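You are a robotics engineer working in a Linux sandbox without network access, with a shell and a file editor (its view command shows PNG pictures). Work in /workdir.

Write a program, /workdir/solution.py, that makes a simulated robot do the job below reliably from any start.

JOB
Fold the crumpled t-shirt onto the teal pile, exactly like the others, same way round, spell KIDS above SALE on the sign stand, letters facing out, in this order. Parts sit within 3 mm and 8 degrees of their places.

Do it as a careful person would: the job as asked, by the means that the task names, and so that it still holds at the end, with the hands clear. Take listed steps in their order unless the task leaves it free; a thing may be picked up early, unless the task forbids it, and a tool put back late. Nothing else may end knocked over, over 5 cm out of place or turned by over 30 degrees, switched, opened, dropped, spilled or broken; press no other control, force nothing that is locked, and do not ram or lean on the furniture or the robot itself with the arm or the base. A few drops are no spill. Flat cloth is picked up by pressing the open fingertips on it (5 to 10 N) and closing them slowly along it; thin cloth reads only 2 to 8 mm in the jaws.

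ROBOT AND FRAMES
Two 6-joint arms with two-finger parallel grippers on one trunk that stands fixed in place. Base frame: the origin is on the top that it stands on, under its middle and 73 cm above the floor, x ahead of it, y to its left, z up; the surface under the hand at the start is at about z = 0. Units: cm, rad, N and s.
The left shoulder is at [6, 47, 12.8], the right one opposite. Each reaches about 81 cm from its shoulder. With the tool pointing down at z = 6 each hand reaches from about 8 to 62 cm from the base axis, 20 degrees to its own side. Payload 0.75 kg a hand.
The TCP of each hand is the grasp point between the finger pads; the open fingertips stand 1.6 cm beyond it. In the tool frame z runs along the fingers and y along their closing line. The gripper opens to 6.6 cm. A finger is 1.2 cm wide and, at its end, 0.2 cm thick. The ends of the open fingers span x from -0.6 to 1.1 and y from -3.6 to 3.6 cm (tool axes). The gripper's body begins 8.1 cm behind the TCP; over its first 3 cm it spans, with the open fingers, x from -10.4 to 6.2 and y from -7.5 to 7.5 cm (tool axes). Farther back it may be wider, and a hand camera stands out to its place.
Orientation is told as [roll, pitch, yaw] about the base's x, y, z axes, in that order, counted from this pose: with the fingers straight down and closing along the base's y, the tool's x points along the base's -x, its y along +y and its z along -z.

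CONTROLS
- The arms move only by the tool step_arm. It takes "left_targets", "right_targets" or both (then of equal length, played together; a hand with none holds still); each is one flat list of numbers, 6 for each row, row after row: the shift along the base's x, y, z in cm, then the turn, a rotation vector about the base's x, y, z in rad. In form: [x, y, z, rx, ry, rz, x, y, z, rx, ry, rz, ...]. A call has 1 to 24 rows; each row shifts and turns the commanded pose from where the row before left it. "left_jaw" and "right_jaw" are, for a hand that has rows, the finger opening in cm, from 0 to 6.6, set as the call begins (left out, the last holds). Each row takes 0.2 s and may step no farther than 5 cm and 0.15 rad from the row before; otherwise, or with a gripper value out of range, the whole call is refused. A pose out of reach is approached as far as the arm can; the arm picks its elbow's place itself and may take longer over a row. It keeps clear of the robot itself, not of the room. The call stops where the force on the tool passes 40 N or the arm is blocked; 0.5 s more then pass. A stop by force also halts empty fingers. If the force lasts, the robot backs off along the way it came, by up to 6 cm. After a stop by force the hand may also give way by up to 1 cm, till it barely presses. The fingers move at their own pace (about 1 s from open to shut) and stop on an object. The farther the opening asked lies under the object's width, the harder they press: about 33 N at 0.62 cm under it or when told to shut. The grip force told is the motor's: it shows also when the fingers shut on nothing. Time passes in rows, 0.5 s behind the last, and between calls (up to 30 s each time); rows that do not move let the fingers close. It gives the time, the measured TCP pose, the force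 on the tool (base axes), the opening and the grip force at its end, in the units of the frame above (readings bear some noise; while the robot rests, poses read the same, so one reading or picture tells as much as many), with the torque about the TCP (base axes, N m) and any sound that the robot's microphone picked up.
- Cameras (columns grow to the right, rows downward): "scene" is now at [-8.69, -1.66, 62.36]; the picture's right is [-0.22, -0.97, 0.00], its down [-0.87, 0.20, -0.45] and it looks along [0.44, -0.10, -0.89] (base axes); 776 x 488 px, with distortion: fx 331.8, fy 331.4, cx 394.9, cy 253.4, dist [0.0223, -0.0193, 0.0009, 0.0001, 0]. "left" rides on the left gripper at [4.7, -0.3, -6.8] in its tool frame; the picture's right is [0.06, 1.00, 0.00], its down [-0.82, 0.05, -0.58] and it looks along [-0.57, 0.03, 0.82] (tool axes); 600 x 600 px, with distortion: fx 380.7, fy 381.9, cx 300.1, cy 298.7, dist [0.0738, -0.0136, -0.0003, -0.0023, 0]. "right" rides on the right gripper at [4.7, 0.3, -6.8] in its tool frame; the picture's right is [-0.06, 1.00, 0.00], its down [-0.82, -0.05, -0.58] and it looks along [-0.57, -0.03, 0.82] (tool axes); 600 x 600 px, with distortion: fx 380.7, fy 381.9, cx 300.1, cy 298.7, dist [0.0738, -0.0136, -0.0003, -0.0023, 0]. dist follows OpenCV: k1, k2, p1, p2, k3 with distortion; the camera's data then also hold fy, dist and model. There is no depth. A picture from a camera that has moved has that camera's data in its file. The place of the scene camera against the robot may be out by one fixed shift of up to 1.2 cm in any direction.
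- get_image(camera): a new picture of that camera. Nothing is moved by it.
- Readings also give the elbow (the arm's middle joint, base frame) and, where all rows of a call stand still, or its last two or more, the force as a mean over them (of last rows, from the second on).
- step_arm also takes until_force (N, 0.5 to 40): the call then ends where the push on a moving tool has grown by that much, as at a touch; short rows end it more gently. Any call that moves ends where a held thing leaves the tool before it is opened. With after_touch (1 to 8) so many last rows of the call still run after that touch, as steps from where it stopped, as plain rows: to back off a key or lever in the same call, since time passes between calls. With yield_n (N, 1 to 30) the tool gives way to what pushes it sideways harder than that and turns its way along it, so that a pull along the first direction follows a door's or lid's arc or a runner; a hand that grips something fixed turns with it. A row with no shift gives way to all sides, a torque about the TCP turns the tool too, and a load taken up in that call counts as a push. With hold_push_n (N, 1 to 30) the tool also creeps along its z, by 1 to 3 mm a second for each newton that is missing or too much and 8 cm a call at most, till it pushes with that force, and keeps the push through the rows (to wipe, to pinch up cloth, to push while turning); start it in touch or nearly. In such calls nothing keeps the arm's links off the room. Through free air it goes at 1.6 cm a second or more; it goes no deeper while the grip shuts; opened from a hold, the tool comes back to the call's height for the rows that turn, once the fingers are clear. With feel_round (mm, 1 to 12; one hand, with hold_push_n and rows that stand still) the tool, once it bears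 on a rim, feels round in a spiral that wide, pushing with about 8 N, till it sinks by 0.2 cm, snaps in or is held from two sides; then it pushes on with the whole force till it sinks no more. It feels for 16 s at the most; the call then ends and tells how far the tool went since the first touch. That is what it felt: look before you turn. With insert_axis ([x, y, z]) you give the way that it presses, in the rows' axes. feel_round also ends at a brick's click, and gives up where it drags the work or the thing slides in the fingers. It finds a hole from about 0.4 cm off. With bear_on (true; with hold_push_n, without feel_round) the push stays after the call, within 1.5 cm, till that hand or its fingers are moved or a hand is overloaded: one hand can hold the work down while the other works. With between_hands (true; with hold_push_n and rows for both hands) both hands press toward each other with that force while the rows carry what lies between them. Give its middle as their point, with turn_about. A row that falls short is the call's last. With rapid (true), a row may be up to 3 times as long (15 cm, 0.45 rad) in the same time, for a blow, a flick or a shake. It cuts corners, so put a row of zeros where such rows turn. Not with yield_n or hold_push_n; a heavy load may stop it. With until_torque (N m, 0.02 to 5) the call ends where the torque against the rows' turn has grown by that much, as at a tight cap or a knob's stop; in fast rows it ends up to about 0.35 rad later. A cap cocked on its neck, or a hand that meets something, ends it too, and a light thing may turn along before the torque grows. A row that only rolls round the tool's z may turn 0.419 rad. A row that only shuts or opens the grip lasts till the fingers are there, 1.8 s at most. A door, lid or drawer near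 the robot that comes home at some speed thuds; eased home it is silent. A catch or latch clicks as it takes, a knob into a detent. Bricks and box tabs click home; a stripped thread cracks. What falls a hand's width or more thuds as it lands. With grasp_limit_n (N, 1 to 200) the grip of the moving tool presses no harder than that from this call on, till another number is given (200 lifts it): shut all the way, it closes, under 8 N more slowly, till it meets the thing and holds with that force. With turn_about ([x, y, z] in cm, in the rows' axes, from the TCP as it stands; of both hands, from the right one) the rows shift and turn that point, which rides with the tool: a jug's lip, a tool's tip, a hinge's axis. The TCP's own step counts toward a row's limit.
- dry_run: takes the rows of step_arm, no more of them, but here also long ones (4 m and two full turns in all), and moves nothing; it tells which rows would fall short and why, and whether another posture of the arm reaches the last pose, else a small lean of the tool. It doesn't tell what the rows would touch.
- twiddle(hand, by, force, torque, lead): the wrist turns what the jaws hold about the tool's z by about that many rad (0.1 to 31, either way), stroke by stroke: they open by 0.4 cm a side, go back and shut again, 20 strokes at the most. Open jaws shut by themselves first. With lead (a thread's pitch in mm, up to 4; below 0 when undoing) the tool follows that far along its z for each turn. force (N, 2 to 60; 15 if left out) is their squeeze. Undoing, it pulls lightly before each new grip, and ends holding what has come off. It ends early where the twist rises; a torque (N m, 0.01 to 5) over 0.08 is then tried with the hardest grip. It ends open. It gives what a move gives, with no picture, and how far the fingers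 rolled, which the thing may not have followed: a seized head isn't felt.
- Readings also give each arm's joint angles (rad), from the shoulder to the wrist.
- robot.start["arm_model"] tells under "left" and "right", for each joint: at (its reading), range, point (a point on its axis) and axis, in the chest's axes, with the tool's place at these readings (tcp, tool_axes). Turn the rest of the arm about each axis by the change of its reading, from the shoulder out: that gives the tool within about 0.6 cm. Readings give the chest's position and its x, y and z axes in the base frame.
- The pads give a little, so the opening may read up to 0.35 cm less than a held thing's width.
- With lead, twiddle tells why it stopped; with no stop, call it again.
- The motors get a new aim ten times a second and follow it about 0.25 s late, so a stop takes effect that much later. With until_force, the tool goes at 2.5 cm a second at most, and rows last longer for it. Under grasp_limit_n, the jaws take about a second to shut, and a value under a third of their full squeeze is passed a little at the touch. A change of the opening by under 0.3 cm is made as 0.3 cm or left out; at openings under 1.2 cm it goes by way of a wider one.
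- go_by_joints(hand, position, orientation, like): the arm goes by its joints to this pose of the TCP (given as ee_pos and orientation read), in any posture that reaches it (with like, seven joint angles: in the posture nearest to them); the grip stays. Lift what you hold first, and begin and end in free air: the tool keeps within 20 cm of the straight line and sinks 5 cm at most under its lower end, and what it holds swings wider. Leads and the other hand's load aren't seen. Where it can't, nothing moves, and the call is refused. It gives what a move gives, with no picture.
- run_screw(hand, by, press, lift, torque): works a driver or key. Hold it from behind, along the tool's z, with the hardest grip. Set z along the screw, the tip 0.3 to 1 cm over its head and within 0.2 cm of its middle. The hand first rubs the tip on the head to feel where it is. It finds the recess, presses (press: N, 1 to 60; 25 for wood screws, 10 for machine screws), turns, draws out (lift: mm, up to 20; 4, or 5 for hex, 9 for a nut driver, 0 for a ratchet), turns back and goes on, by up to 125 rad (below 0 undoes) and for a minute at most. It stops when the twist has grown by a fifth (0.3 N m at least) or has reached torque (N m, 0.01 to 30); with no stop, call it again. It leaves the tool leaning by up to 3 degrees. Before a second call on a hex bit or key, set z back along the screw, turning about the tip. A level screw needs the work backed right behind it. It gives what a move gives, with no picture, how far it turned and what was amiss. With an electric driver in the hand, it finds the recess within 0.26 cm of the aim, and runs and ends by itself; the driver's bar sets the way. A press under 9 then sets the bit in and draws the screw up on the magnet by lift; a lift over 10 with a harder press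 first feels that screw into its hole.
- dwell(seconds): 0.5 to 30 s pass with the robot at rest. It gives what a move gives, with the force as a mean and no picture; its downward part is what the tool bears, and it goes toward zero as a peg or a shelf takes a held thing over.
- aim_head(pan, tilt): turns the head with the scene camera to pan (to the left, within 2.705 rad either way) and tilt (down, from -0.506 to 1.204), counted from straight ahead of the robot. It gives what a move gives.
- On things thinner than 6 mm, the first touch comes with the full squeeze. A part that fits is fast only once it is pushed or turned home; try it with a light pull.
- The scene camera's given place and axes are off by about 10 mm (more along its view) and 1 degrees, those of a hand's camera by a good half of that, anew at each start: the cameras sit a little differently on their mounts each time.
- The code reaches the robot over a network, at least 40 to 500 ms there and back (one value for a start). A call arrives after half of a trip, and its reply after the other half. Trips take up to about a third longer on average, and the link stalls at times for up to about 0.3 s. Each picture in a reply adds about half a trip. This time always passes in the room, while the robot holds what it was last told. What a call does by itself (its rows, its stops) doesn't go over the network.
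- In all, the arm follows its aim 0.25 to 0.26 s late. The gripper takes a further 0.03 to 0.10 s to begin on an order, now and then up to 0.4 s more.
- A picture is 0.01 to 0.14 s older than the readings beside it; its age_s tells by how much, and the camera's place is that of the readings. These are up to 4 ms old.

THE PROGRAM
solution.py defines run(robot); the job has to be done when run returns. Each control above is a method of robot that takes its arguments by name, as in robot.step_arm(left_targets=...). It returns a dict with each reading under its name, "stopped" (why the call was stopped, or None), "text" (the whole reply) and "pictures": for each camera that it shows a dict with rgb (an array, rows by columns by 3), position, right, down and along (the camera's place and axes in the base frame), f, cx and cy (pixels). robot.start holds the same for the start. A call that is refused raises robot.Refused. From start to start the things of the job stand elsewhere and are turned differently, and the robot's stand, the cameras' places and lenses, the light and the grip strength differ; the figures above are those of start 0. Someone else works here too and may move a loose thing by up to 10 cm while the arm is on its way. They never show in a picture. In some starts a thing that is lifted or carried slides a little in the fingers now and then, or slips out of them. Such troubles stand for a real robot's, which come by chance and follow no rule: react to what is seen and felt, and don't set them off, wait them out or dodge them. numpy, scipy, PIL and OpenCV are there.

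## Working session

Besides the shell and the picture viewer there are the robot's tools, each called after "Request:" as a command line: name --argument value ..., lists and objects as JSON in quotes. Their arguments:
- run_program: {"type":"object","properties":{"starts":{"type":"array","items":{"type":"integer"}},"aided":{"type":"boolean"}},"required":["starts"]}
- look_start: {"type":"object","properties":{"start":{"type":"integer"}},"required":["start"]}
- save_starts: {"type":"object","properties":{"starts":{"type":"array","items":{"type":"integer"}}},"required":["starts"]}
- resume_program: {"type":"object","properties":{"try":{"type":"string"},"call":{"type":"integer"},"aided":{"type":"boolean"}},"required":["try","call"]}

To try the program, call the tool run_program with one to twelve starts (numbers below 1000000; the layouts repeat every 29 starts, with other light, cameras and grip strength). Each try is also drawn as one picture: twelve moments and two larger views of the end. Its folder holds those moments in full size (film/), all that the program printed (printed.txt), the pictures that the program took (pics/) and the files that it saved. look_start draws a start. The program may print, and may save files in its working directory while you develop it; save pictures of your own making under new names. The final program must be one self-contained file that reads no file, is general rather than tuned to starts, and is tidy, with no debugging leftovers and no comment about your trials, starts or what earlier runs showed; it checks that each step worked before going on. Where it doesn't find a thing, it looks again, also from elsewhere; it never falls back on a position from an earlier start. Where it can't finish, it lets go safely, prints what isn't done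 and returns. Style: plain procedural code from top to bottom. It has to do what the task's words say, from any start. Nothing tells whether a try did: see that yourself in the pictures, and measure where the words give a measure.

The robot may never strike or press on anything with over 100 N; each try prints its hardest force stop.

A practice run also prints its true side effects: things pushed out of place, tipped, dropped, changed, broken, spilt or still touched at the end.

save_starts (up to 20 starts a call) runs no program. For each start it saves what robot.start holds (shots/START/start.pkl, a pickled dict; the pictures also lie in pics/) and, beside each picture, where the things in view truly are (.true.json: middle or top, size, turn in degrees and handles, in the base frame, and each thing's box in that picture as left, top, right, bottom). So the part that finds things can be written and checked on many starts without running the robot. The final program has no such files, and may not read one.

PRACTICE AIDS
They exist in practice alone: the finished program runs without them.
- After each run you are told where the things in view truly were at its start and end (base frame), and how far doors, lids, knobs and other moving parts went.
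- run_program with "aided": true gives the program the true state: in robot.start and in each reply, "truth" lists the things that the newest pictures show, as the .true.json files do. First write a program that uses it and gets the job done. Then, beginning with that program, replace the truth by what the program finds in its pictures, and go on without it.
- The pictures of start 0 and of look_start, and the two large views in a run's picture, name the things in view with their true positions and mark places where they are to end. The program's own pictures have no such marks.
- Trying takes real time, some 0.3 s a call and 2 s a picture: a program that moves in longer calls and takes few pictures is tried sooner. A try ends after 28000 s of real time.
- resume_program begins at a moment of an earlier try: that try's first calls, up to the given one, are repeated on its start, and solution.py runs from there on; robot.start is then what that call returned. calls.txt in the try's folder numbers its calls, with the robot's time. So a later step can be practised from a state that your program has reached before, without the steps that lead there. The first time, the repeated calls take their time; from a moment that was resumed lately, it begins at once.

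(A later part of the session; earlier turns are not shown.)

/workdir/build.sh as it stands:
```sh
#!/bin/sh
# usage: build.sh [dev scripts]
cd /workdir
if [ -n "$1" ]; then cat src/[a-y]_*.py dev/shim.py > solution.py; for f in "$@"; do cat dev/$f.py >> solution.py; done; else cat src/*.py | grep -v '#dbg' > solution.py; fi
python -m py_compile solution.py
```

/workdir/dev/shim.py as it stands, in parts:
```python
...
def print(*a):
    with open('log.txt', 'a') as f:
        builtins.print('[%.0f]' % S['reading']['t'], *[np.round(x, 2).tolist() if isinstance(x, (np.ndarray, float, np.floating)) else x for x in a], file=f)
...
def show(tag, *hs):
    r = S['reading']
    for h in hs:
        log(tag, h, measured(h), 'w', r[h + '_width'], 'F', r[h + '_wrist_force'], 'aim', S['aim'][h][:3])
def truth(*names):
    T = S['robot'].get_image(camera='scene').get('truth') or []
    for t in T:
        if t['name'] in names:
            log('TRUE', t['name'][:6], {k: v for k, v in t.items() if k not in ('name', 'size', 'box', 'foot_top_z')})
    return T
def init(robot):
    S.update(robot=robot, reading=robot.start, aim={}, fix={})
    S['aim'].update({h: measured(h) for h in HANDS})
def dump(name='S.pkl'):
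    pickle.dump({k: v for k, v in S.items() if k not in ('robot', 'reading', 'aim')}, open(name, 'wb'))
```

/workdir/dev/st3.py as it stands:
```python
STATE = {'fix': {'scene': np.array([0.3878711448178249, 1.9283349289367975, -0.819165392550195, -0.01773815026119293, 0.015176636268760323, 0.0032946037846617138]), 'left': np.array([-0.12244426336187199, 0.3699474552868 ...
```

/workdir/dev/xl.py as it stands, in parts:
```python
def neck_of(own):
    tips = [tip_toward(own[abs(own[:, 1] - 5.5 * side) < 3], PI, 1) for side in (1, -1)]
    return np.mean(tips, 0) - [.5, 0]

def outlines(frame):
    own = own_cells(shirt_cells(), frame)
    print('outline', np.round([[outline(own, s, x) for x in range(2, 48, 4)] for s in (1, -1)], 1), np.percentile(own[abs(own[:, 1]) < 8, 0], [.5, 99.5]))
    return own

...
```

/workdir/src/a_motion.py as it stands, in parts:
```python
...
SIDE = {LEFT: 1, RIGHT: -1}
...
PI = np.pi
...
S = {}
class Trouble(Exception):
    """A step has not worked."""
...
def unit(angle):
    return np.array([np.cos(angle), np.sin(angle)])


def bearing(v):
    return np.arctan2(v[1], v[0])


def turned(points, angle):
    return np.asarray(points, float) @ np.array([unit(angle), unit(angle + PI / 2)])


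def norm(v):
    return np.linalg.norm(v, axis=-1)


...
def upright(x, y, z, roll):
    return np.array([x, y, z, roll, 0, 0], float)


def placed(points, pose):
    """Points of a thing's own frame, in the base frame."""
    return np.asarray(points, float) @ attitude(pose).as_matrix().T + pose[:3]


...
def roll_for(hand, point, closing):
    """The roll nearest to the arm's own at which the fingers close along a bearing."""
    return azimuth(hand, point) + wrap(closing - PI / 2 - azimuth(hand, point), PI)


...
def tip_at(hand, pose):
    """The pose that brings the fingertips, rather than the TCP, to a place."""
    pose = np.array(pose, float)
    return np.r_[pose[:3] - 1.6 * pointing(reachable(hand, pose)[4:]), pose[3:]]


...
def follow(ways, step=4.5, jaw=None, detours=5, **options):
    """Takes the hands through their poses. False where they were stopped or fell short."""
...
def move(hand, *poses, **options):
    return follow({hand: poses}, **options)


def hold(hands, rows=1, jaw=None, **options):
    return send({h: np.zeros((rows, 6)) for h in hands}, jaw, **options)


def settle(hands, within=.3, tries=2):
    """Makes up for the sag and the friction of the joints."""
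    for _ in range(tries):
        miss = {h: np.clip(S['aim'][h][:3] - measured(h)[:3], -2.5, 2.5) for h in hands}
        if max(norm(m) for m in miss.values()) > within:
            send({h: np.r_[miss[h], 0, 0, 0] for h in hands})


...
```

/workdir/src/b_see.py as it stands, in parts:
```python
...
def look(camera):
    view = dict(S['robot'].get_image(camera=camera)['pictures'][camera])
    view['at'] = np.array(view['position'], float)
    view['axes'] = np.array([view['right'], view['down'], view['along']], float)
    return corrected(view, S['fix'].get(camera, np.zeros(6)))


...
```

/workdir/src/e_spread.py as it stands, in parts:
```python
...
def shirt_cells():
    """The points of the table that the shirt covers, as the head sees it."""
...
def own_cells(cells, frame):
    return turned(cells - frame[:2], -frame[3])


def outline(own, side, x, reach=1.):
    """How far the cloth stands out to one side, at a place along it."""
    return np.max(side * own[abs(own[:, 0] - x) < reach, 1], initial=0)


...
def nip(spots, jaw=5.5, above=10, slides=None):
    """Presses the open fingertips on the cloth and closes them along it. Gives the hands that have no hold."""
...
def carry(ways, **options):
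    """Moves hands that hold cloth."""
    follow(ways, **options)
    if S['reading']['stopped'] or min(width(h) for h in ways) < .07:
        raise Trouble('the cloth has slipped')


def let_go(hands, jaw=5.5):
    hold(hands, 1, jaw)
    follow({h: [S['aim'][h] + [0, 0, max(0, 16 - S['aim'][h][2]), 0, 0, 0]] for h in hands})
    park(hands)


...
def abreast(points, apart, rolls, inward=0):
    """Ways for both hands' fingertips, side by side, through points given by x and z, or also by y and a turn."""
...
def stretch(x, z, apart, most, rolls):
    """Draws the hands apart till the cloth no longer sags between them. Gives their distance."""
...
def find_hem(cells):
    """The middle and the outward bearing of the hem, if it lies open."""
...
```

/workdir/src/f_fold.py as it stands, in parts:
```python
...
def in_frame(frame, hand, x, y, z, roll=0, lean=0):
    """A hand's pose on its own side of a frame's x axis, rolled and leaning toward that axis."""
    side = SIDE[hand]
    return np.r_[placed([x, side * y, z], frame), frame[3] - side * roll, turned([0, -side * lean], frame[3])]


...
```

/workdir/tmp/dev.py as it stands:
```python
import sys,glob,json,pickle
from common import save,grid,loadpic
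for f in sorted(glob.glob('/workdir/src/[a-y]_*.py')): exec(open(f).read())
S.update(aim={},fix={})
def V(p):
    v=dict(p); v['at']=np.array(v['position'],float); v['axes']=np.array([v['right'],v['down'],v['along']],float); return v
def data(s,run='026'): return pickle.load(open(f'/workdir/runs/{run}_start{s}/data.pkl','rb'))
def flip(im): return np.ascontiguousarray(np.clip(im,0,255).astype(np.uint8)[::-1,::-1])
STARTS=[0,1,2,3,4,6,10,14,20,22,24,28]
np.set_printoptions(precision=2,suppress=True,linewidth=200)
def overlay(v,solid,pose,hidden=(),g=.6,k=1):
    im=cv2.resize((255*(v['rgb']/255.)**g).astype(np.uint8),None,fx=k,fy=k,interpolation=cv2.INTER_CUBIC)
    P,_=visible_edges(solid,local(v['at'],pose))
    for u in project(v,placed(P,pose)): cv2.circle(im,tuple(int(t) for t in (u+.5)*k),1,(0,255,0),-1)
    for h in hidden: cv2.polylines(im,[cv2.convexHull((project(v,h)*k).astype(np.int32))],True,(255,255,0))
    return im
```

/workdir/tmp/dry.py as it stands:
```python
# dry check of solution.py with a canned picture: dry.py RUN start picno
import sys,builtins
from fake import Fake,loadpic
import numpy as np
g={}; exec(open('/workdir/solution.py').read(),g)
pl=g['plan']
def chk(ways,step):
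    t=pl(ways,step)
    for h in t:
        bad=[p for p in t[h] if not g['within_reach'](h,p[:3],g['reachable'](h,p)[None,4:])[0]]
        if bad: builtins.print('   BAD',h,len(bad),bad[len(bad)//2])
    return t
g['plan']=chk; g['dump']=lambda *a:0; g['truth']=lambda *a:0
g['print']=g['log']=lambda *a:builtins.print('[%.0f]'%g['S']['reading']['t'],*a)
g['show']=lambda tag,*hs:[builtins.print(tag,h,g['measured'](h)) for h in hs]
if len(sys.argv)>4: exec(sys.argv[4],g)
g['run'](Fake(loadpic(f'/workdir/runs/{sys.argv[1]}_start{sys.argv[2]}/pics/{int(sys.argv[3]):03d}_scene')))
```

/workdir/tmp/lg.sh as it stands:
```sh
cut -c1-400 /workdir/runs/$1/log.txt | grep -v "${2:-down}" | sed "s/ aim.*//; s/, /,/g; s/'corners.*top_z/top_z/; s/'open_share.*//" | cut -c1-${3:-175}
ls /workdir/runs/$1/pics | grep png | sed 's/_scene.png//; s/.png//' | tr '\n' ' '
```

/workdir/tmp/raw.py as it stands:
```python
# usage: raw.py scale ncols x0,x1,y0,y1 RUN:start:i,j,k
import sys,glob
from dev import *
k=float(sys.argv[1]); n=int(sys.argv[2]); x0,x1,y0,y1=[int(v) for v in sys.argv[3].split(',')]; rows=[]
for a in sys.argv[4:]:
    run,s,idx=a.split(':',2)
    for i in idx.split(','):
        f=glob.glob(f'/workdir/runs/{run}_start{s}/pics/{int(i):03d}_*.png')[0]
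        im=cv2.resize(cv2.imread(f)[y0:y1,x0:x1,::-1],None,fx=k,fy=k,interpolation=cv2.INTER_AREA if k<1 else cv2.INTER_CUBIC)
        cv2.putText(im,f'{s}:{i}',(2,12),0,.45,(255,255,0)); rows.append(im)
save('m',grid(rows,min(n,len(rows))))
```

```bash
cd /workdir/tmp; sh lg.sh 034_start3 'down\|^$' 200; echo; sh lg.sh 035_start3 '^$' 200 | tail -22
```

```text
[302] variant 12 1798290767.06
[302] hem [57.8,-2.95] 0.03 1.01
[302] pose [14.19,-6.16,0.0,0.07] length 43.74 least 15.38 tips [-42.92,4.24] [-43.54,-5.14]
[311] nip left [25.11,13.0,2.24,0.07,0.0,0.01] w 0.25 F [-1.5,5.2,4.5]
[316] excess left 0.53
[317] excess left -0.23
[317] over left [27.07,-6.98,3.19,0.08,-0.4,-0.19] w 0.22 F [1.6,-2.5,14.8]
[334] nip left [52.08,8.91,2.1,0.08,0.09,0.01] w 0.0 F [-6.9,5.6,4.7]
[348] nip left [52.48,8.43,2.25,0.08,0.11,-0.06] w 0.34 F [-5.8,6.4,5.9]
[351] over left [55.21,0.53,2.94,0.07,0.36,-0.34] w 0.31 F [-2.0,2.0,6.5]
[366] nip right [27.34,-20.95,2.0,0.07,0.0,-0.0] w 0.28 F [-2.6,-3.1,8.8]
[368] excess right 0.1
[368] over right [27.13,-7.13,2.66,0.07,-0.48,-0.01] w 0.28 F [-3.6,-4.3,1.5]
[386] nip right [53.08,-16.65,1.82,0.07,0.0,0.0] w 0.25 F [-7.2,-5.9,5.0]
[389] over right [55.74,-6.22,2.47,0.08,0.24,0.2] w 0.22 F [-8.9,-6.8,0.7]
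[397] outline [[7.5,8.5,8.8,8.5,8.3,8.1,8.1,7.8,7.2,6.7,6.8,0.0],[8.6,8.8,8.9,8.6,8.5,8.6,8.9,8.8,8.6,8.5,8.3,0.0]] [1.29,44.31]
[397] frame [14.58,-6.3,0.0,0.06,0.0,0.0] 44.21
[397] TRUE teal t {'centre': [34.3,-4.6,0.9],top_z': 4.7,'own_corners': [[55.9,3.6,1.8],[54.3,-5.0,1.7],[21.9,-11.5,1.7],[26.1,-4.2,1.3]],'lies_open': 0.48,'neck': [15.1,-5.8,0.2]}
[397] edges 7.63 7.55
[407] nip left [54.01,2.45,2.4,0.06,0.45,-0.17] w 0.5 F [-5.7,5.4,4.0]
[407] nip right [55.46,-10.34,1.92,0.06,0.13,0.2] w 0.34 F [-6.2,-5.0,3.6]
[414] STOP  ['row 3 (row 3: joint 6 at its end (1 is at the shoulder); short by 2.2 '] [19.82,1.7,4.83,-3.08,0.02,-0.69] [20.99,-13.08,6.89,3.07,-0.08,0.69]
[414] over left [19.82,1.7,4.83,-3.08,0.02,-0.69] w 0.42 F [1.1,0.6,0.6]
[414] over right [20.99,-13.08,6.89,3.07,-0.08,0.69] w 0.34 F [0.6,1.0,1.8]
[416] STOP  ['row 1 (row 1: joint 6 at its end (1 is at the shoulder); short by 1.5 '] [19.04,3.24,4.6,-3.09,0.01,-0.68] [20.79,-13.42,6.52,3.09,-0.08,0.68]
[417] STOP  ['row 1 (row 1: joint 6 at its end (1 is at the shoulder); short by 2.2 '] [19.83,5.51,8.37,-3.08,0.05,-0.68] [20.81,-15.5,7.51,3.14,-0.05,0.67]
[425] outline [[8.1,11.7,11.3,10.8,9.6,8.3,0.0,0.0,0.0,0.0,0.0,0.0],[7.9,9.1,9.9,10.6,10.6,10.5,0.0,0.0,0.0,0.0,0.0,0.0]] [0.85,24.59]
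[425] TRUE teal t {'centre': [26.9,-5.5,1.5],top_z': 6.0,'own_corners': [[16.3,4.1,1.7],[20.2,-13.5,1.6],[21.6,-11.3,1.2],[26.5,-4.5,1.3]],'lies_open': 0.3,'neck': [15.5,-5.2,0.2]}
[436] STOP stopped in row 17 (left hand): F at 40 N  [] [32.93,36.4,2.45,1.53,-0.04,-0.45]
[436] pushed left [32.93,36.4,2.45,1.53,-0.04,-0.45] w 6.61 F [0.0,0.1,0.7]
[442] pile [31.91,22.04,0.0,-0.05,0.0,0.0]
[442] TRUE folded {'centre': [31.1,22.6,3.1],'yaw': -92.0,'tilt': 0}
[442] TRUE folded {'centre': [31.3,22.1,1.0],'yaw': -96.0,'tilt': 0}
[442] edges 11.67 9.12
[455] nip left [19.53,2.59,2.67,-3.08,0.01,-0.18] w 0.34 F [-1.1,4.5,7.5]
[455] nip right [20.28,-11.93,2.05,3.2,-0.01,0.21] w 0.67 F [-1.2,-4.8,5.4]
[463] hang left [20.84,31.45,26.72,-1.61,-0.04,-1.0] w 0.34 F [2.5,-1.1,1.9]
[463] hang right [19.94,13.97,26.4,1.53,0.04,0.96] w 0.59 F [-1.5,-5.4,-3.1]
[463] TRUE teal t {'centre': [19.7,19.4,15.5],top_z': 28.4,'own_corners': [[19.2,27.5,27.2],[19.7,14.2,26.5],[20.3,15.7,23.9],[19.1,16.3,1.0]],'lies_open': 0.12,'neck': [15.9,11.9,19.0]}
[469] laid left [38.84,30.2,7.17,-0.05,-0.05,-0.69] w 0.34 F [-4.1,1.0,-0.2]
[469] laid right [37.89,13.24,7.47,-0.04,0.02,0.68] w 0.59 F [-6.0,-8.0,-0.7]
[476] TRUE teal t {'centre': [28.6,18.6,4.9],top_z': 7.9,'own_corners': [[41.6,30.1,4.6],[39.8,10.6,4.3],[36.5,14.6,5.2],[19.2,16.6,0.9]],'lies_open': 0.34,'neck': [31.1,10.9,4.8]}
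[476] TRUE folded {'centre': [31.1,22.6,3.1],'yaw': -92.0,'tilt': 0}
[476] TRUE folded {'centre': [31.3,22.1,1.0],'yaw': -96.0,'tilt': 0}
[480] end 1798291621.37
230 231 232 233 241 243 249 258 271 278 284 297 298 299 308 316 317 326 327 328 339 340 343 347 349_left 
[317] over left [29.54,-6.75,3.09,0.08,-0.37,-0.24] w 0.2 F [-3.2,5.2,11.0]
[332] down left [54.81,8.36,2.22,0.07,0.39,0.02] w 3.98 F [-6.0,4.5,5.5]
[333] nip left [55.55,6.91,2.05,0.07,0.4,0.03] w 0.0 F [-6.8,7.9,4.7]
[346] down left [54.26,8.59,2.28,0.08,0.3,-0.04] w 3.98 F [-6.0,5.0,5.8]
[348] nip left [54.96,7.13,2.22,0.08,0.31,-0.03] w 0.25 F [-6.6,5.7,6.5]
[351] over left [55.32,0.68,3.04,0.07,0.37,-0.35] w 0.25 F [1.2,-1.2,10.9]
[365] down right [29.95,-22.3,2.21,0.07,0.0,-0.0] w 3.98 F [0.5,0.0,2.1]
[367] nip right [29.84,-20.63,1.96,0.07,0.01,-0.01] w 0.31 F [-2.7,-3.4,7.0]
[369] excess right 0.53
[370] excess right -0.31
[370] over right [29.56,-6.24,2.45,0.07,-0.49,-0.01] w 0.31 F [-4.1,-5.4,-0.3]
[386] down right [53.93,-18.39,1.81,0.08,-0.01,0.0] w 4.0 F [-1.5,-1.2,4.9]
[388] nip right [54.09,-16.91,1.82,0.07,-0.01,0.01] w 0.2 F [-7.3,-5.6,6.4]
[390] over right [55.67,-6.33,2.46,0.08,0.25,0.19] w 0.2 F [-4.5,-4.0,1.0]
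[399] outline [[7.5,9.0,9.2,9.0,8.7,8.6,8.6,8.5,8.0,7.9,7.9,6.1],[7.8,8.4,8.4,8.5,8.7,8.8,8.9,9.2,9.4,9.7,10.0,5.7]] [1.67,45.8]
[399] frame [15.05,-5.78,0.0,0.04,0.0,0.0] 45.41
[399] edges 8.51 9.04
[408] down left [55.18,3.56,2.58,0.03,0.5,-0.18] w 4.98 F [-0.9,0.8,5.1]
[408] down right [56.79,-12.22,2.2,0.04,0.18,0.2] w 5.04 F [-11.3,-7.6,7.3]
[410] nip left [55.68,2.26,2.44,0.04,0.5,-0.18] w 0.39 F [-6.0,6.5,3.6]
[410] nip right [56.7,-10.65,1.7,0.05,0.18,0.2] w 0.0 F [-8.3,-5.9,0.0]
230 231 232 233 241 243 249 258 272 279 281 287 299 300 301 
```

```bash
cd /workdir/tmp; python tops2.py .2 8,66,-30,36 4 034:3:249,258,271,298,308,317,347 035:3:300
```

```text
(no output)
```

View /workdir/tmp/m.png

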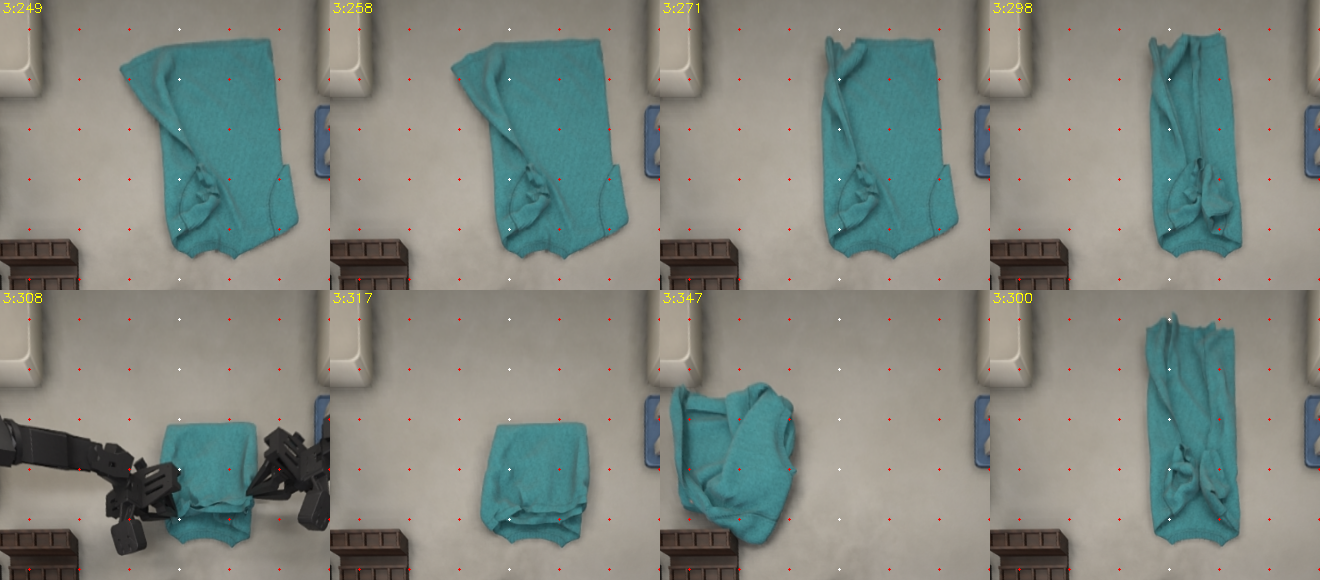

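```bash
cd /workdir
cat > dev/x6.py <<'E'

HALF = 8.4

def relay(cells, middle, way, inset):
    along = way + PI / 2
    ends = cells[norm(cells - middle) < 21]
    spots = {}
    for h in HANDS:
        outward, sideways = unit(way), SIDE[h] * unit(along)
        near = cells[norm(cells - ends[(ends @ (outward + sideways)).argmax()]) < 5]
        spot = outward * (np.percentile(near @ outward, 85) - inset) + sideways * (np.percentile(near @ sideways, 85) - inset)
        spots[h] = upright(*spot, 0, roll_for(h, spot, along))
    if nip(spots, 4.5):
        raise Trouble('the hem cannot be picked up')
    rolls = [0, 0]
    x, y = middle - 6 * unit(way)
    carry(abreast([(x, 13, y, 0), (36, 31)], 26.5, rolls))
    apart = stretch(34, 45.5, 26.5, 30, rolls) + .7
    carry(abreast([(11, 46)], apart, rolls))
    carry(abreast([(17, 41), (44, 10), (51, 4), (56.5, 1.6)], apart, rolls), step=4.9)
    look('scene'); show('laid', *HANDS)
    frame = upright(56.5, S['lane'], 0, 0)
    end = 2.8
    R = (apart / 2 - end) / 2
    carry({h: [tip_at(h, in_frame(frame, h, -.5 * t / PI, end + R + R * np.cos(t), 1.6 + (R - .7) * np.sin(t), 0, .65 * min(1, t / 2))) for t in np.arange(1, 7) * PI / 6] for h in HANDS}, step=2.5)
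    settle(HANDS, tries=1)
    look('scene'); show('over', *HANDS)
    hold(HANDS, 1, 1.8)
    follow({h: [S['aim'][h] + [0, 0, 5, 0, 0, 0]] for h in HANDS}, step=2)
    let_go(HANDS, 3)

def fold_sleeve(hand, frame):
    side = SIDE[hand]
    for attempt in range(3):
        own = own_cells(shirt_cells(), frame) * [1, side]
        x = 12
        edge = outline(own, 1, x)
        held = 2.4 + .3 * attempt
        spot = in_frame(frame, hand, x, edge - held + 2, 0, 0, .05 + .04 * attempt)
        if not nip({hand: spot}, 4, 8, {hand: turned([0, -2 * side], frame[3])}):
            break
        let_go([hand])
    else:
        raise Trouble('the edge cannot be picked up')
    start, end = edge - held, 2 * HALF - edge + held + .7
    arc = [(x, start + (end - start) * (1 - np.cos(t)) / 2, .4 + .8 * t / PI + .5 * np.sin(t) * (start - end)) for t in np.arange(1, 9) * PI / 8]
    poses = [in_frame(frame, hand, *point) - [0, 0, 0, 0, .07 * i, 0] for i, point in enumerate(arc)]
    carry({hand: [tip_at(hand, pose) for pose in poses]}, step=3)
    settle([hand], .4, 1)
    for _ in range(2):
        own = own_cells(shirt_cells(), frame)
        excess = np.mean([outline(own, side, x) for x in range(8, 15)]) - HALF - .2
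        print('excess', hand, excess) #dbg
        if excess < .3:
            break
        carry({hand: [S['aim'][hand] + np.r_[turned([0, -side * min(1.7 * excess, 4)], frame[3]), 0, 0, 0, 0]]}, step=1.5)
    show('over', hand) #dbg
    hold([hand], 1, 1.6)
    move(hand, S['aim'][hand] + np.r_[turned([0, -side * 1.5], frame[3]), 4, 0, 0, 0], step=1.5)
    let_go([hand], 3)

def run(robot):
    init(robot); S.update(STATE); dump()
    cells = shirt_cells()
    relay(cells, *find_hem(cells), 1.2)
    cells = shirt_cells()
    frame = upright(14, S['lane'], 0, 0)
    own = outlines(frame)
    neck = placed(np.r_[neck_of(own), 0], frame)
    frame = upright(*neck, bearing([56.5, S['lane']] - neck[:2]))
    print('frame', frame); truth('teal t-shirt')
    for hand in HANDS:
        fold_sleeve(hand, frame)
    outlines(frame); truth('teal t-shirt')
E
./build.sh st3 xl x6; cd tmp; python dry.py 033 3 230 2>&1 | cut -c1-150 | head -16
```

```text
[0] hem [57.8  -2.94] 0.03490658503988659 1.0079167449727495
down left [55.04 10.22  3.4   0.03  0.35  0.01]
down right [ 55.94 -16.55   3.4    0.03   0.1    0.  ]
nip left [55.04 10.22  3.4   0.03  0.35  0.01]
nip right [ 55.94 -16.55   3.4    0.03   0.1    0.  ]
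[12] sag 26.5 26.47431227342808 46.015079796421254 3.5
[13] sag 30.0 29.973654510039513 46.01994336459653 0.0
laid left [56.25 11.54  3.67  0.    0.16 -0.11]
laid right [ 56.5  -19.35   3.7    0.     0.     0.  ]
over left [55.77 -0.11  2.75  0.    0.12 -0.73]
over right [56.   -7.77  2.87 -0.    0.    0.65]
[31] outline [[ 8.5 16.2 18.5 19.2 19.  15.5 15.8 16.  16.2 16.2 16.   0. ]
 [12.  19.2 19.5 18.8 18.  16.2 16.  15.8 15.2 15.  14.5  0. ]] [ 1.   43.75]
[31] frame [14.17 -5.79  0.    0.04  0.    0.  ]
down left [25.3  15.    3.4   0.04  0.   -0.05]
nip left [25.39 13.    3.4   0.04  0.   -0.05]
```

Request:
resume_program --try "029_start3" --call 194 --aided true

```text
start 3: the program ran to its end; ended at 380 s after 55 calls; force stops 0; side effects: none; picture: runs/036_start3/film.png
truly, at the start (base frame, cm): teal t-shirt middle [32.8, -4.9, 3.0], its own corners (two of the hem, then the upper outer ends) [[32.0, 2.2, 0.2], [32.6, -3.3, 0.1], [22.6, -8.5, 0.1], [40.3, 1.1, 0.1]], the middle of its top edge [30.1, -13.6, 0.4], 20% lying open; sign stand middle [36.2, 25.8, 2.7], turned -87.0 degrees; letter block middle [39.9, -35.4, 2.0], turned -87.0 degrees; letter block middle [33.1, -40.6, 2.0], turned -87.0 degrees; letter block middle [39.9, -45.8, 2.0], turned -99.0 degrees; letter block middle [33.1, -30.2, 2.0], turned -83.0 degrees; letter block middle [27.8, -43.1, 1.5], turned -61.0 degrees; letter block middle [39.9, -40.6, 2.0], turned -83.0 degrees; letter block middle [33.1, -35.4, 2.0], turned -99.0 degrees; letter block middle [39.9, -30.2, 2.0], turned -99.0 degrees; folded teal t-shirt middle [31.9, 46.6, 3.1], turned -88.0 degrees; folded teal t-shirt middle [32.3, 46.3, 1.0], turned -89.0 degrees; letter tray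 middle [36.5, -38.0, 0.6], turned -90.0 degrees; sorting tub middle [56.5, 42.0, 3.0], turned -90.0 degrees; orange shorts middle [56.7, -42.9, 3.6], its own corners (two of the hem, then the upper outer ends) [[61.5, -46.9, 0.5], [59.5, -35.9, 0.5], [61.8, -34.2, 3.0], [65.8, -47.2, 0.9]], the middle of its top edge [57.5, -34.4, 4.9], 19% lying open; sorting tub middle [56.5, -42.0, 3.0], turned -90.0 degrees
truly, at the end (base frame, cm): teal t-shirt middle [35.2, -3.9, 1.0], its own corners (two of the hem, then the upper outer ends) [[54.5, -2.3, 1.8], [53.6, -4.1, 1.7], [24.5, -4.5, 2.2], [26.2, 1.8, 2.6]], the middle of its top edge [16.0, -9.2, 0.2], 49% lying open; sign stand middle [10.8, 27.9, 2.7], turned -90.0 degrees; letter block middle [39.9, -35.4, 2.0], turned -87.0 degrees; letter block middle [33.1, -40.6, 2.0], turned -87.0 degrees; letter block middle [39.9, -45.8, 2.0], turned -99.0 degrees; letter block middle [33.1, -30.2, 2.0], turned -83.0 degrees; letter block middle [27.8, -43.1, 1.5], turned -61.0 degrees; letter block middle [39.9, -40.6, 2.0], turned -83.0 degrees; letter block middle [33.1, -35.4, 2.0], turned -99.0 degrees; letter block middle [39.9, -30.2, 2.0], turned -99.0 degrees; folded teal t-shirt middle [31.9, 46.6, 3.1], turned -88.0 degrees; folded teal t-shirt middle [32.3, 46.3, 1.0], turned -89.0 degrees; letter tray middle [36.5, -38.0, 0.6], turned -90.0 degrees; orange shorts middle [56.7, -42.9, 3.6], its own corners (two of the hem, then the upper outer ends) [[61.5, -46.9, 0.5], [59.5, -35.9, 0.5], [61.8, -34.2, 3.0], [65.8, -47.2, 0.9]], the middle of its top edge [57.5, -34.4, 4.9], 19% lying open; sorting tub middle [56.5, 42.0, 3.0], turned -90.0 degrees; sorting tub middle [56.5, -42.0, 3.0], turned -90.0 degrees
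```

```bash
cd /workdir/tmp; sh lg.sh 036_start3 'down\|^$' 200
```

```text
[302] hem [57.79,-2.95] 0.03 1.01
[316] nip left [55.46,9.92,2.13,0.03,0.36,0.02] w 0.28 F [-3.6,2.9,5.2]
[316] nip right [55.91,-15.81,1.87,0.04,0.1,0.0] w 0.53 F [-1.1,0.1,5.2]
[321] sag 26.5 26.01 1.0 0.08
[327] laid left [55.9,9.6,2.79,0.0,0.16,-0.13] w 0.25 F [-8.5,3.1,0.3]
[327] laid right [56.18,-17.75,3.33,0.0,0.02,0.01] w 0.25 F [-8.5,-3.7,-0.5]
[331] over left [56.56,0.1,3.63,0.02,0.14,-0.75] w 0.25 F [3.2,-0.3,13.3]
[331] over right [55.98,-7.8,2.58,-0.01,-0.01,0.64] w 0.25 F [-8.1,-3.9,-0.3]
[339] outline [[2.5,12.0,16.0,16.5,16.0,12.2,11.5,10.8,9.8,8.2,7.8,0.0],[11.2,17.5,21.8,22.0,20.5,19.0,15.2,13.2,11.5,9.5,8.0,6.0]] [2.5,44.5]
[339] frame [16.66,-4.0,0.0,-0.0,0.0,0.0]
[339] TRUE teal t {'centre': [35.3,-6.0,0.7],top_z': 3.2,'own_corners': [[55.6,-0.3,1.8],[56.0,-7.7,1.9],[25.3,-20.1,0.1],[26.0,10.7,0.1]],'lies_open': 0.74,'neck': [16.0,-8.5,0.2]}
[347] nip left [28.65,10.36,2.22,0.0,-0.0,-0.05] w 0.22 F [-1.9,4.7,5.3]
[349] excess left 1.18
[351] excess left -0.35
[351] over left [29.37,-2.5,2.76,0.01,-0.46,-0.06] w 0.22 F [-4.1,7.8,3.5]
[366] nip right [28.42,-23.81,1.9,-0.01,-0.01,0.04] w 0.17 F [-1.8,-3.2,5.6]
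[370] excess right 0.55
[371] excess right 0.22
[371] over right [29.78,-1.27,2.53,-0.01,-0.49,-0.0] w 0.17 F [-5.6,-7.4,0.8]
[379] outline [[8.2,8.7,9.0,8.0,8.2,8.7,8.7,9.0,8.5,8.0,6.8,0.0],[8.0,8.5,8.8,9.0,9.3,9.5,9.3,9.5,9.5,8.8,7.2,0.0]] [-0.16,41.84]
[379] TRUE teal t {'centre': [35.2,-3.9,1.0],top_z': 4.3,'own_corners': [[54.5,-2.3,1.8],[53.6,-4.1,1.7],[24.5,-4.5,2.2],[26.2,1.8,2.6]],'lies_open': 0.49,'neck': [16.0,-9.2,0.2]}
230 231 240 243 246 252 253 254 255 262 264 270 277 279 285 286 
```

```bash
cd /workdir/tmp; python tops2.py .17 8,64,-32,22 4 036:3:243,246,253,270,286
```

```text
(no output)
```

View /workdir/tmp/m.png

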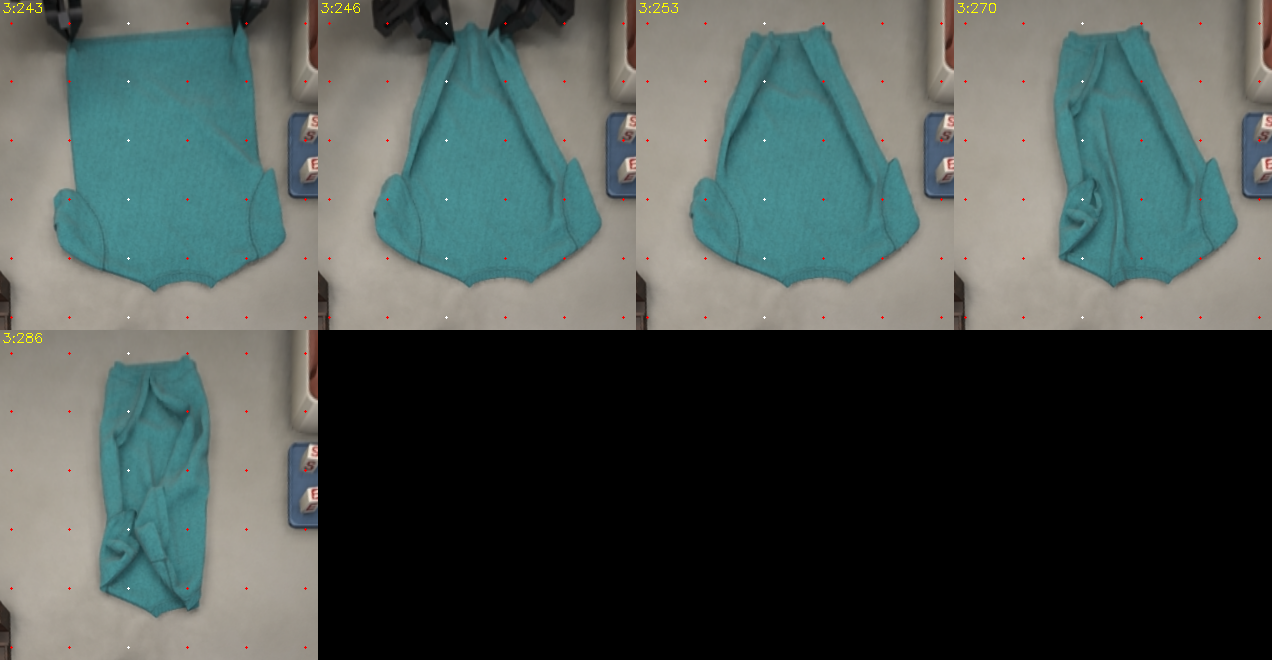

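```bash
cd /workdir/runs; grep -H -B1 "pushed" 02[5-9]*/log.txt 03*/log.txt | cut -c1-190 | sed 's/ aim.*//' | head -30; python - <<'E'
import json,glob
for f in sorted(glob.glob('/workdir/runs/034_start3/pics/*.json'))[:3]: print(f)
E
grep -n "" 034_start3/calls.txt | sed -n '276,292p' | cut -c1-200
```

```text
028_start0/log.txt-[694] push left [33.69, 64.23, 2.01, 1.6, -0.01, -0.46]
028_start0/log.txt:[699] pushed left [34.09, 36.1, 1.94, 1.58, -0.02, -0.45]
--
028_start0/log.txt-[750] push left [32.25, 13.18, 1.99, -1.7, 0.05, 0.46]
028_start0/log.txt:[755] pushed left [34.18, 40.74, 1.95, -1.59, -0.01, 0.45]
--
028_start24/log.txt-[300] push left [29.94, 53.73, 2.07, 1.72, 0.03, -0.46]
028_start24/log.txt:[304] pushed left [31.83, 32.72, 1.78, 1.57, -0.04, -0.45]
--
028_start24/log.txt-[358] push left [35.87, 10.68, 1.88, -1.52, 0.01, 0.45]
028_start24/log.txt:[361] pushed left [33.4, 30.34, 1.99, -1.45, -0.02, 0.44]
--
029_start20/log.txt-[397] edges 9.82 10.44
029_start20/log.txt:[411] pushed left [26.35, 27.73, 1.81, 1.57, -0.03, -0.44] w 6.57 F [-0.5, 1.5, 0.4]
--
029_start20/log.txt-[446] TRUE folded {'centre': [25.0, 16.4, 1.0], 'yaw': -98.0, 'tilt': 0}
029_start20/log.txt:[459] pushed left [29.08, 36.35, 1.97, -1.62, -0.0, 0.45] w 6.59 F [1.9, -3.3, -1.5]
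--
029_start3/log.txt-[424] STOP stopped in row 24 (left hand): F at 40 N  [] [30.99, 32.73, 2.45, 1.56, -0.01, -0.43]
029_start3/log.txt:[424] pushed left [30.99, 32.73, 2.45, 1.56, -0.01, -0.43] w 6.55 F [0.5, 0.3, 2.2]
--
029_start3/log.txt-[459] TRUE folded {'centre': [27.5, 19.5, 1.0], 'yaw': -95.0, 'tilt': 0}
029_start3/log.txt:[470] pushed left [32.86, 35.11, 2.11, -1.56, -0.03, 0.46] w 6.61 F [2.6, -5.1, 1.4]
--
033_start3/log.txt-[436] STOP stopped in row 7 (left hand): F at 40 N  [] [32.73, 51.66, 2.08, 1.57, -0.01, -0.44]
033_start3/log.txt:[436] pushed left [32.73, 51.66, 2.08, 1.57, -0.01, -0.44] w 6.61 F [-1.2, 0.4, 0.3]
--
034_start3/log.txt-[436] STOP stopped in row 17 (left hand): F at 40 N  [] [32.93, 36.4, 2.45, 1.53, -0.04, -0.45]
034_start3/log.txt:[436] pushed left [32.93, 36.4, 2.45, 1.53, -0.04, -0.45] w 6.61 F [0.0, 0.1, 0.7]
/workdir/runs/034_start3/pics/230_scene.json
/workdir/runs/034_start3/pics/231_scene.json
/workdir/runs/034_start3/pics/232_scene.json
276:276 419.0 s step_arm
277:277 424.4 s step_arm
278:278 425.2 s step_arm
279:279 425.4 s get_image
280:280 425.5 s get_image
281:281 426.4 s step_arm
282:282 429.6 s step_arm
283:283 431.3 s step_arm
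284:284 432.1 s step_arm
285:285 435.9 s step_arm
286:286 438.0 s step_arm
287:287 438.8 s step_arm
288:288 442.0 s step_arm
289:289 442.1 s get_image
290:290 442.4 s get_image
291:291 442.5 s get_image
292:292 448.1 s step_arm
```

```bash
cd /workdir/tmp; python raw.py .9 2 0,600,0,600 034:3:349 032:3:$(ls ../runs/032_start3/pics | grep left.png | tail -1 | cut -c1-3); ls ../runs/032_start3/pics | grep png | tr '\n' ' '
```

```text
230_scene.png 231_scene.png 232_scene.png 240_scene.png 242_scene.png 248_scene.png 261_scene.png 268_scene.png 270_scene.png 276_scene.png 287_scene.png 288_scene.png 289_scene.png 299_scene.png 304_scene.png 305_scene.png 306_scene.png 313_left.png 314_right.png 316_scene.png 317_scene.png 
```

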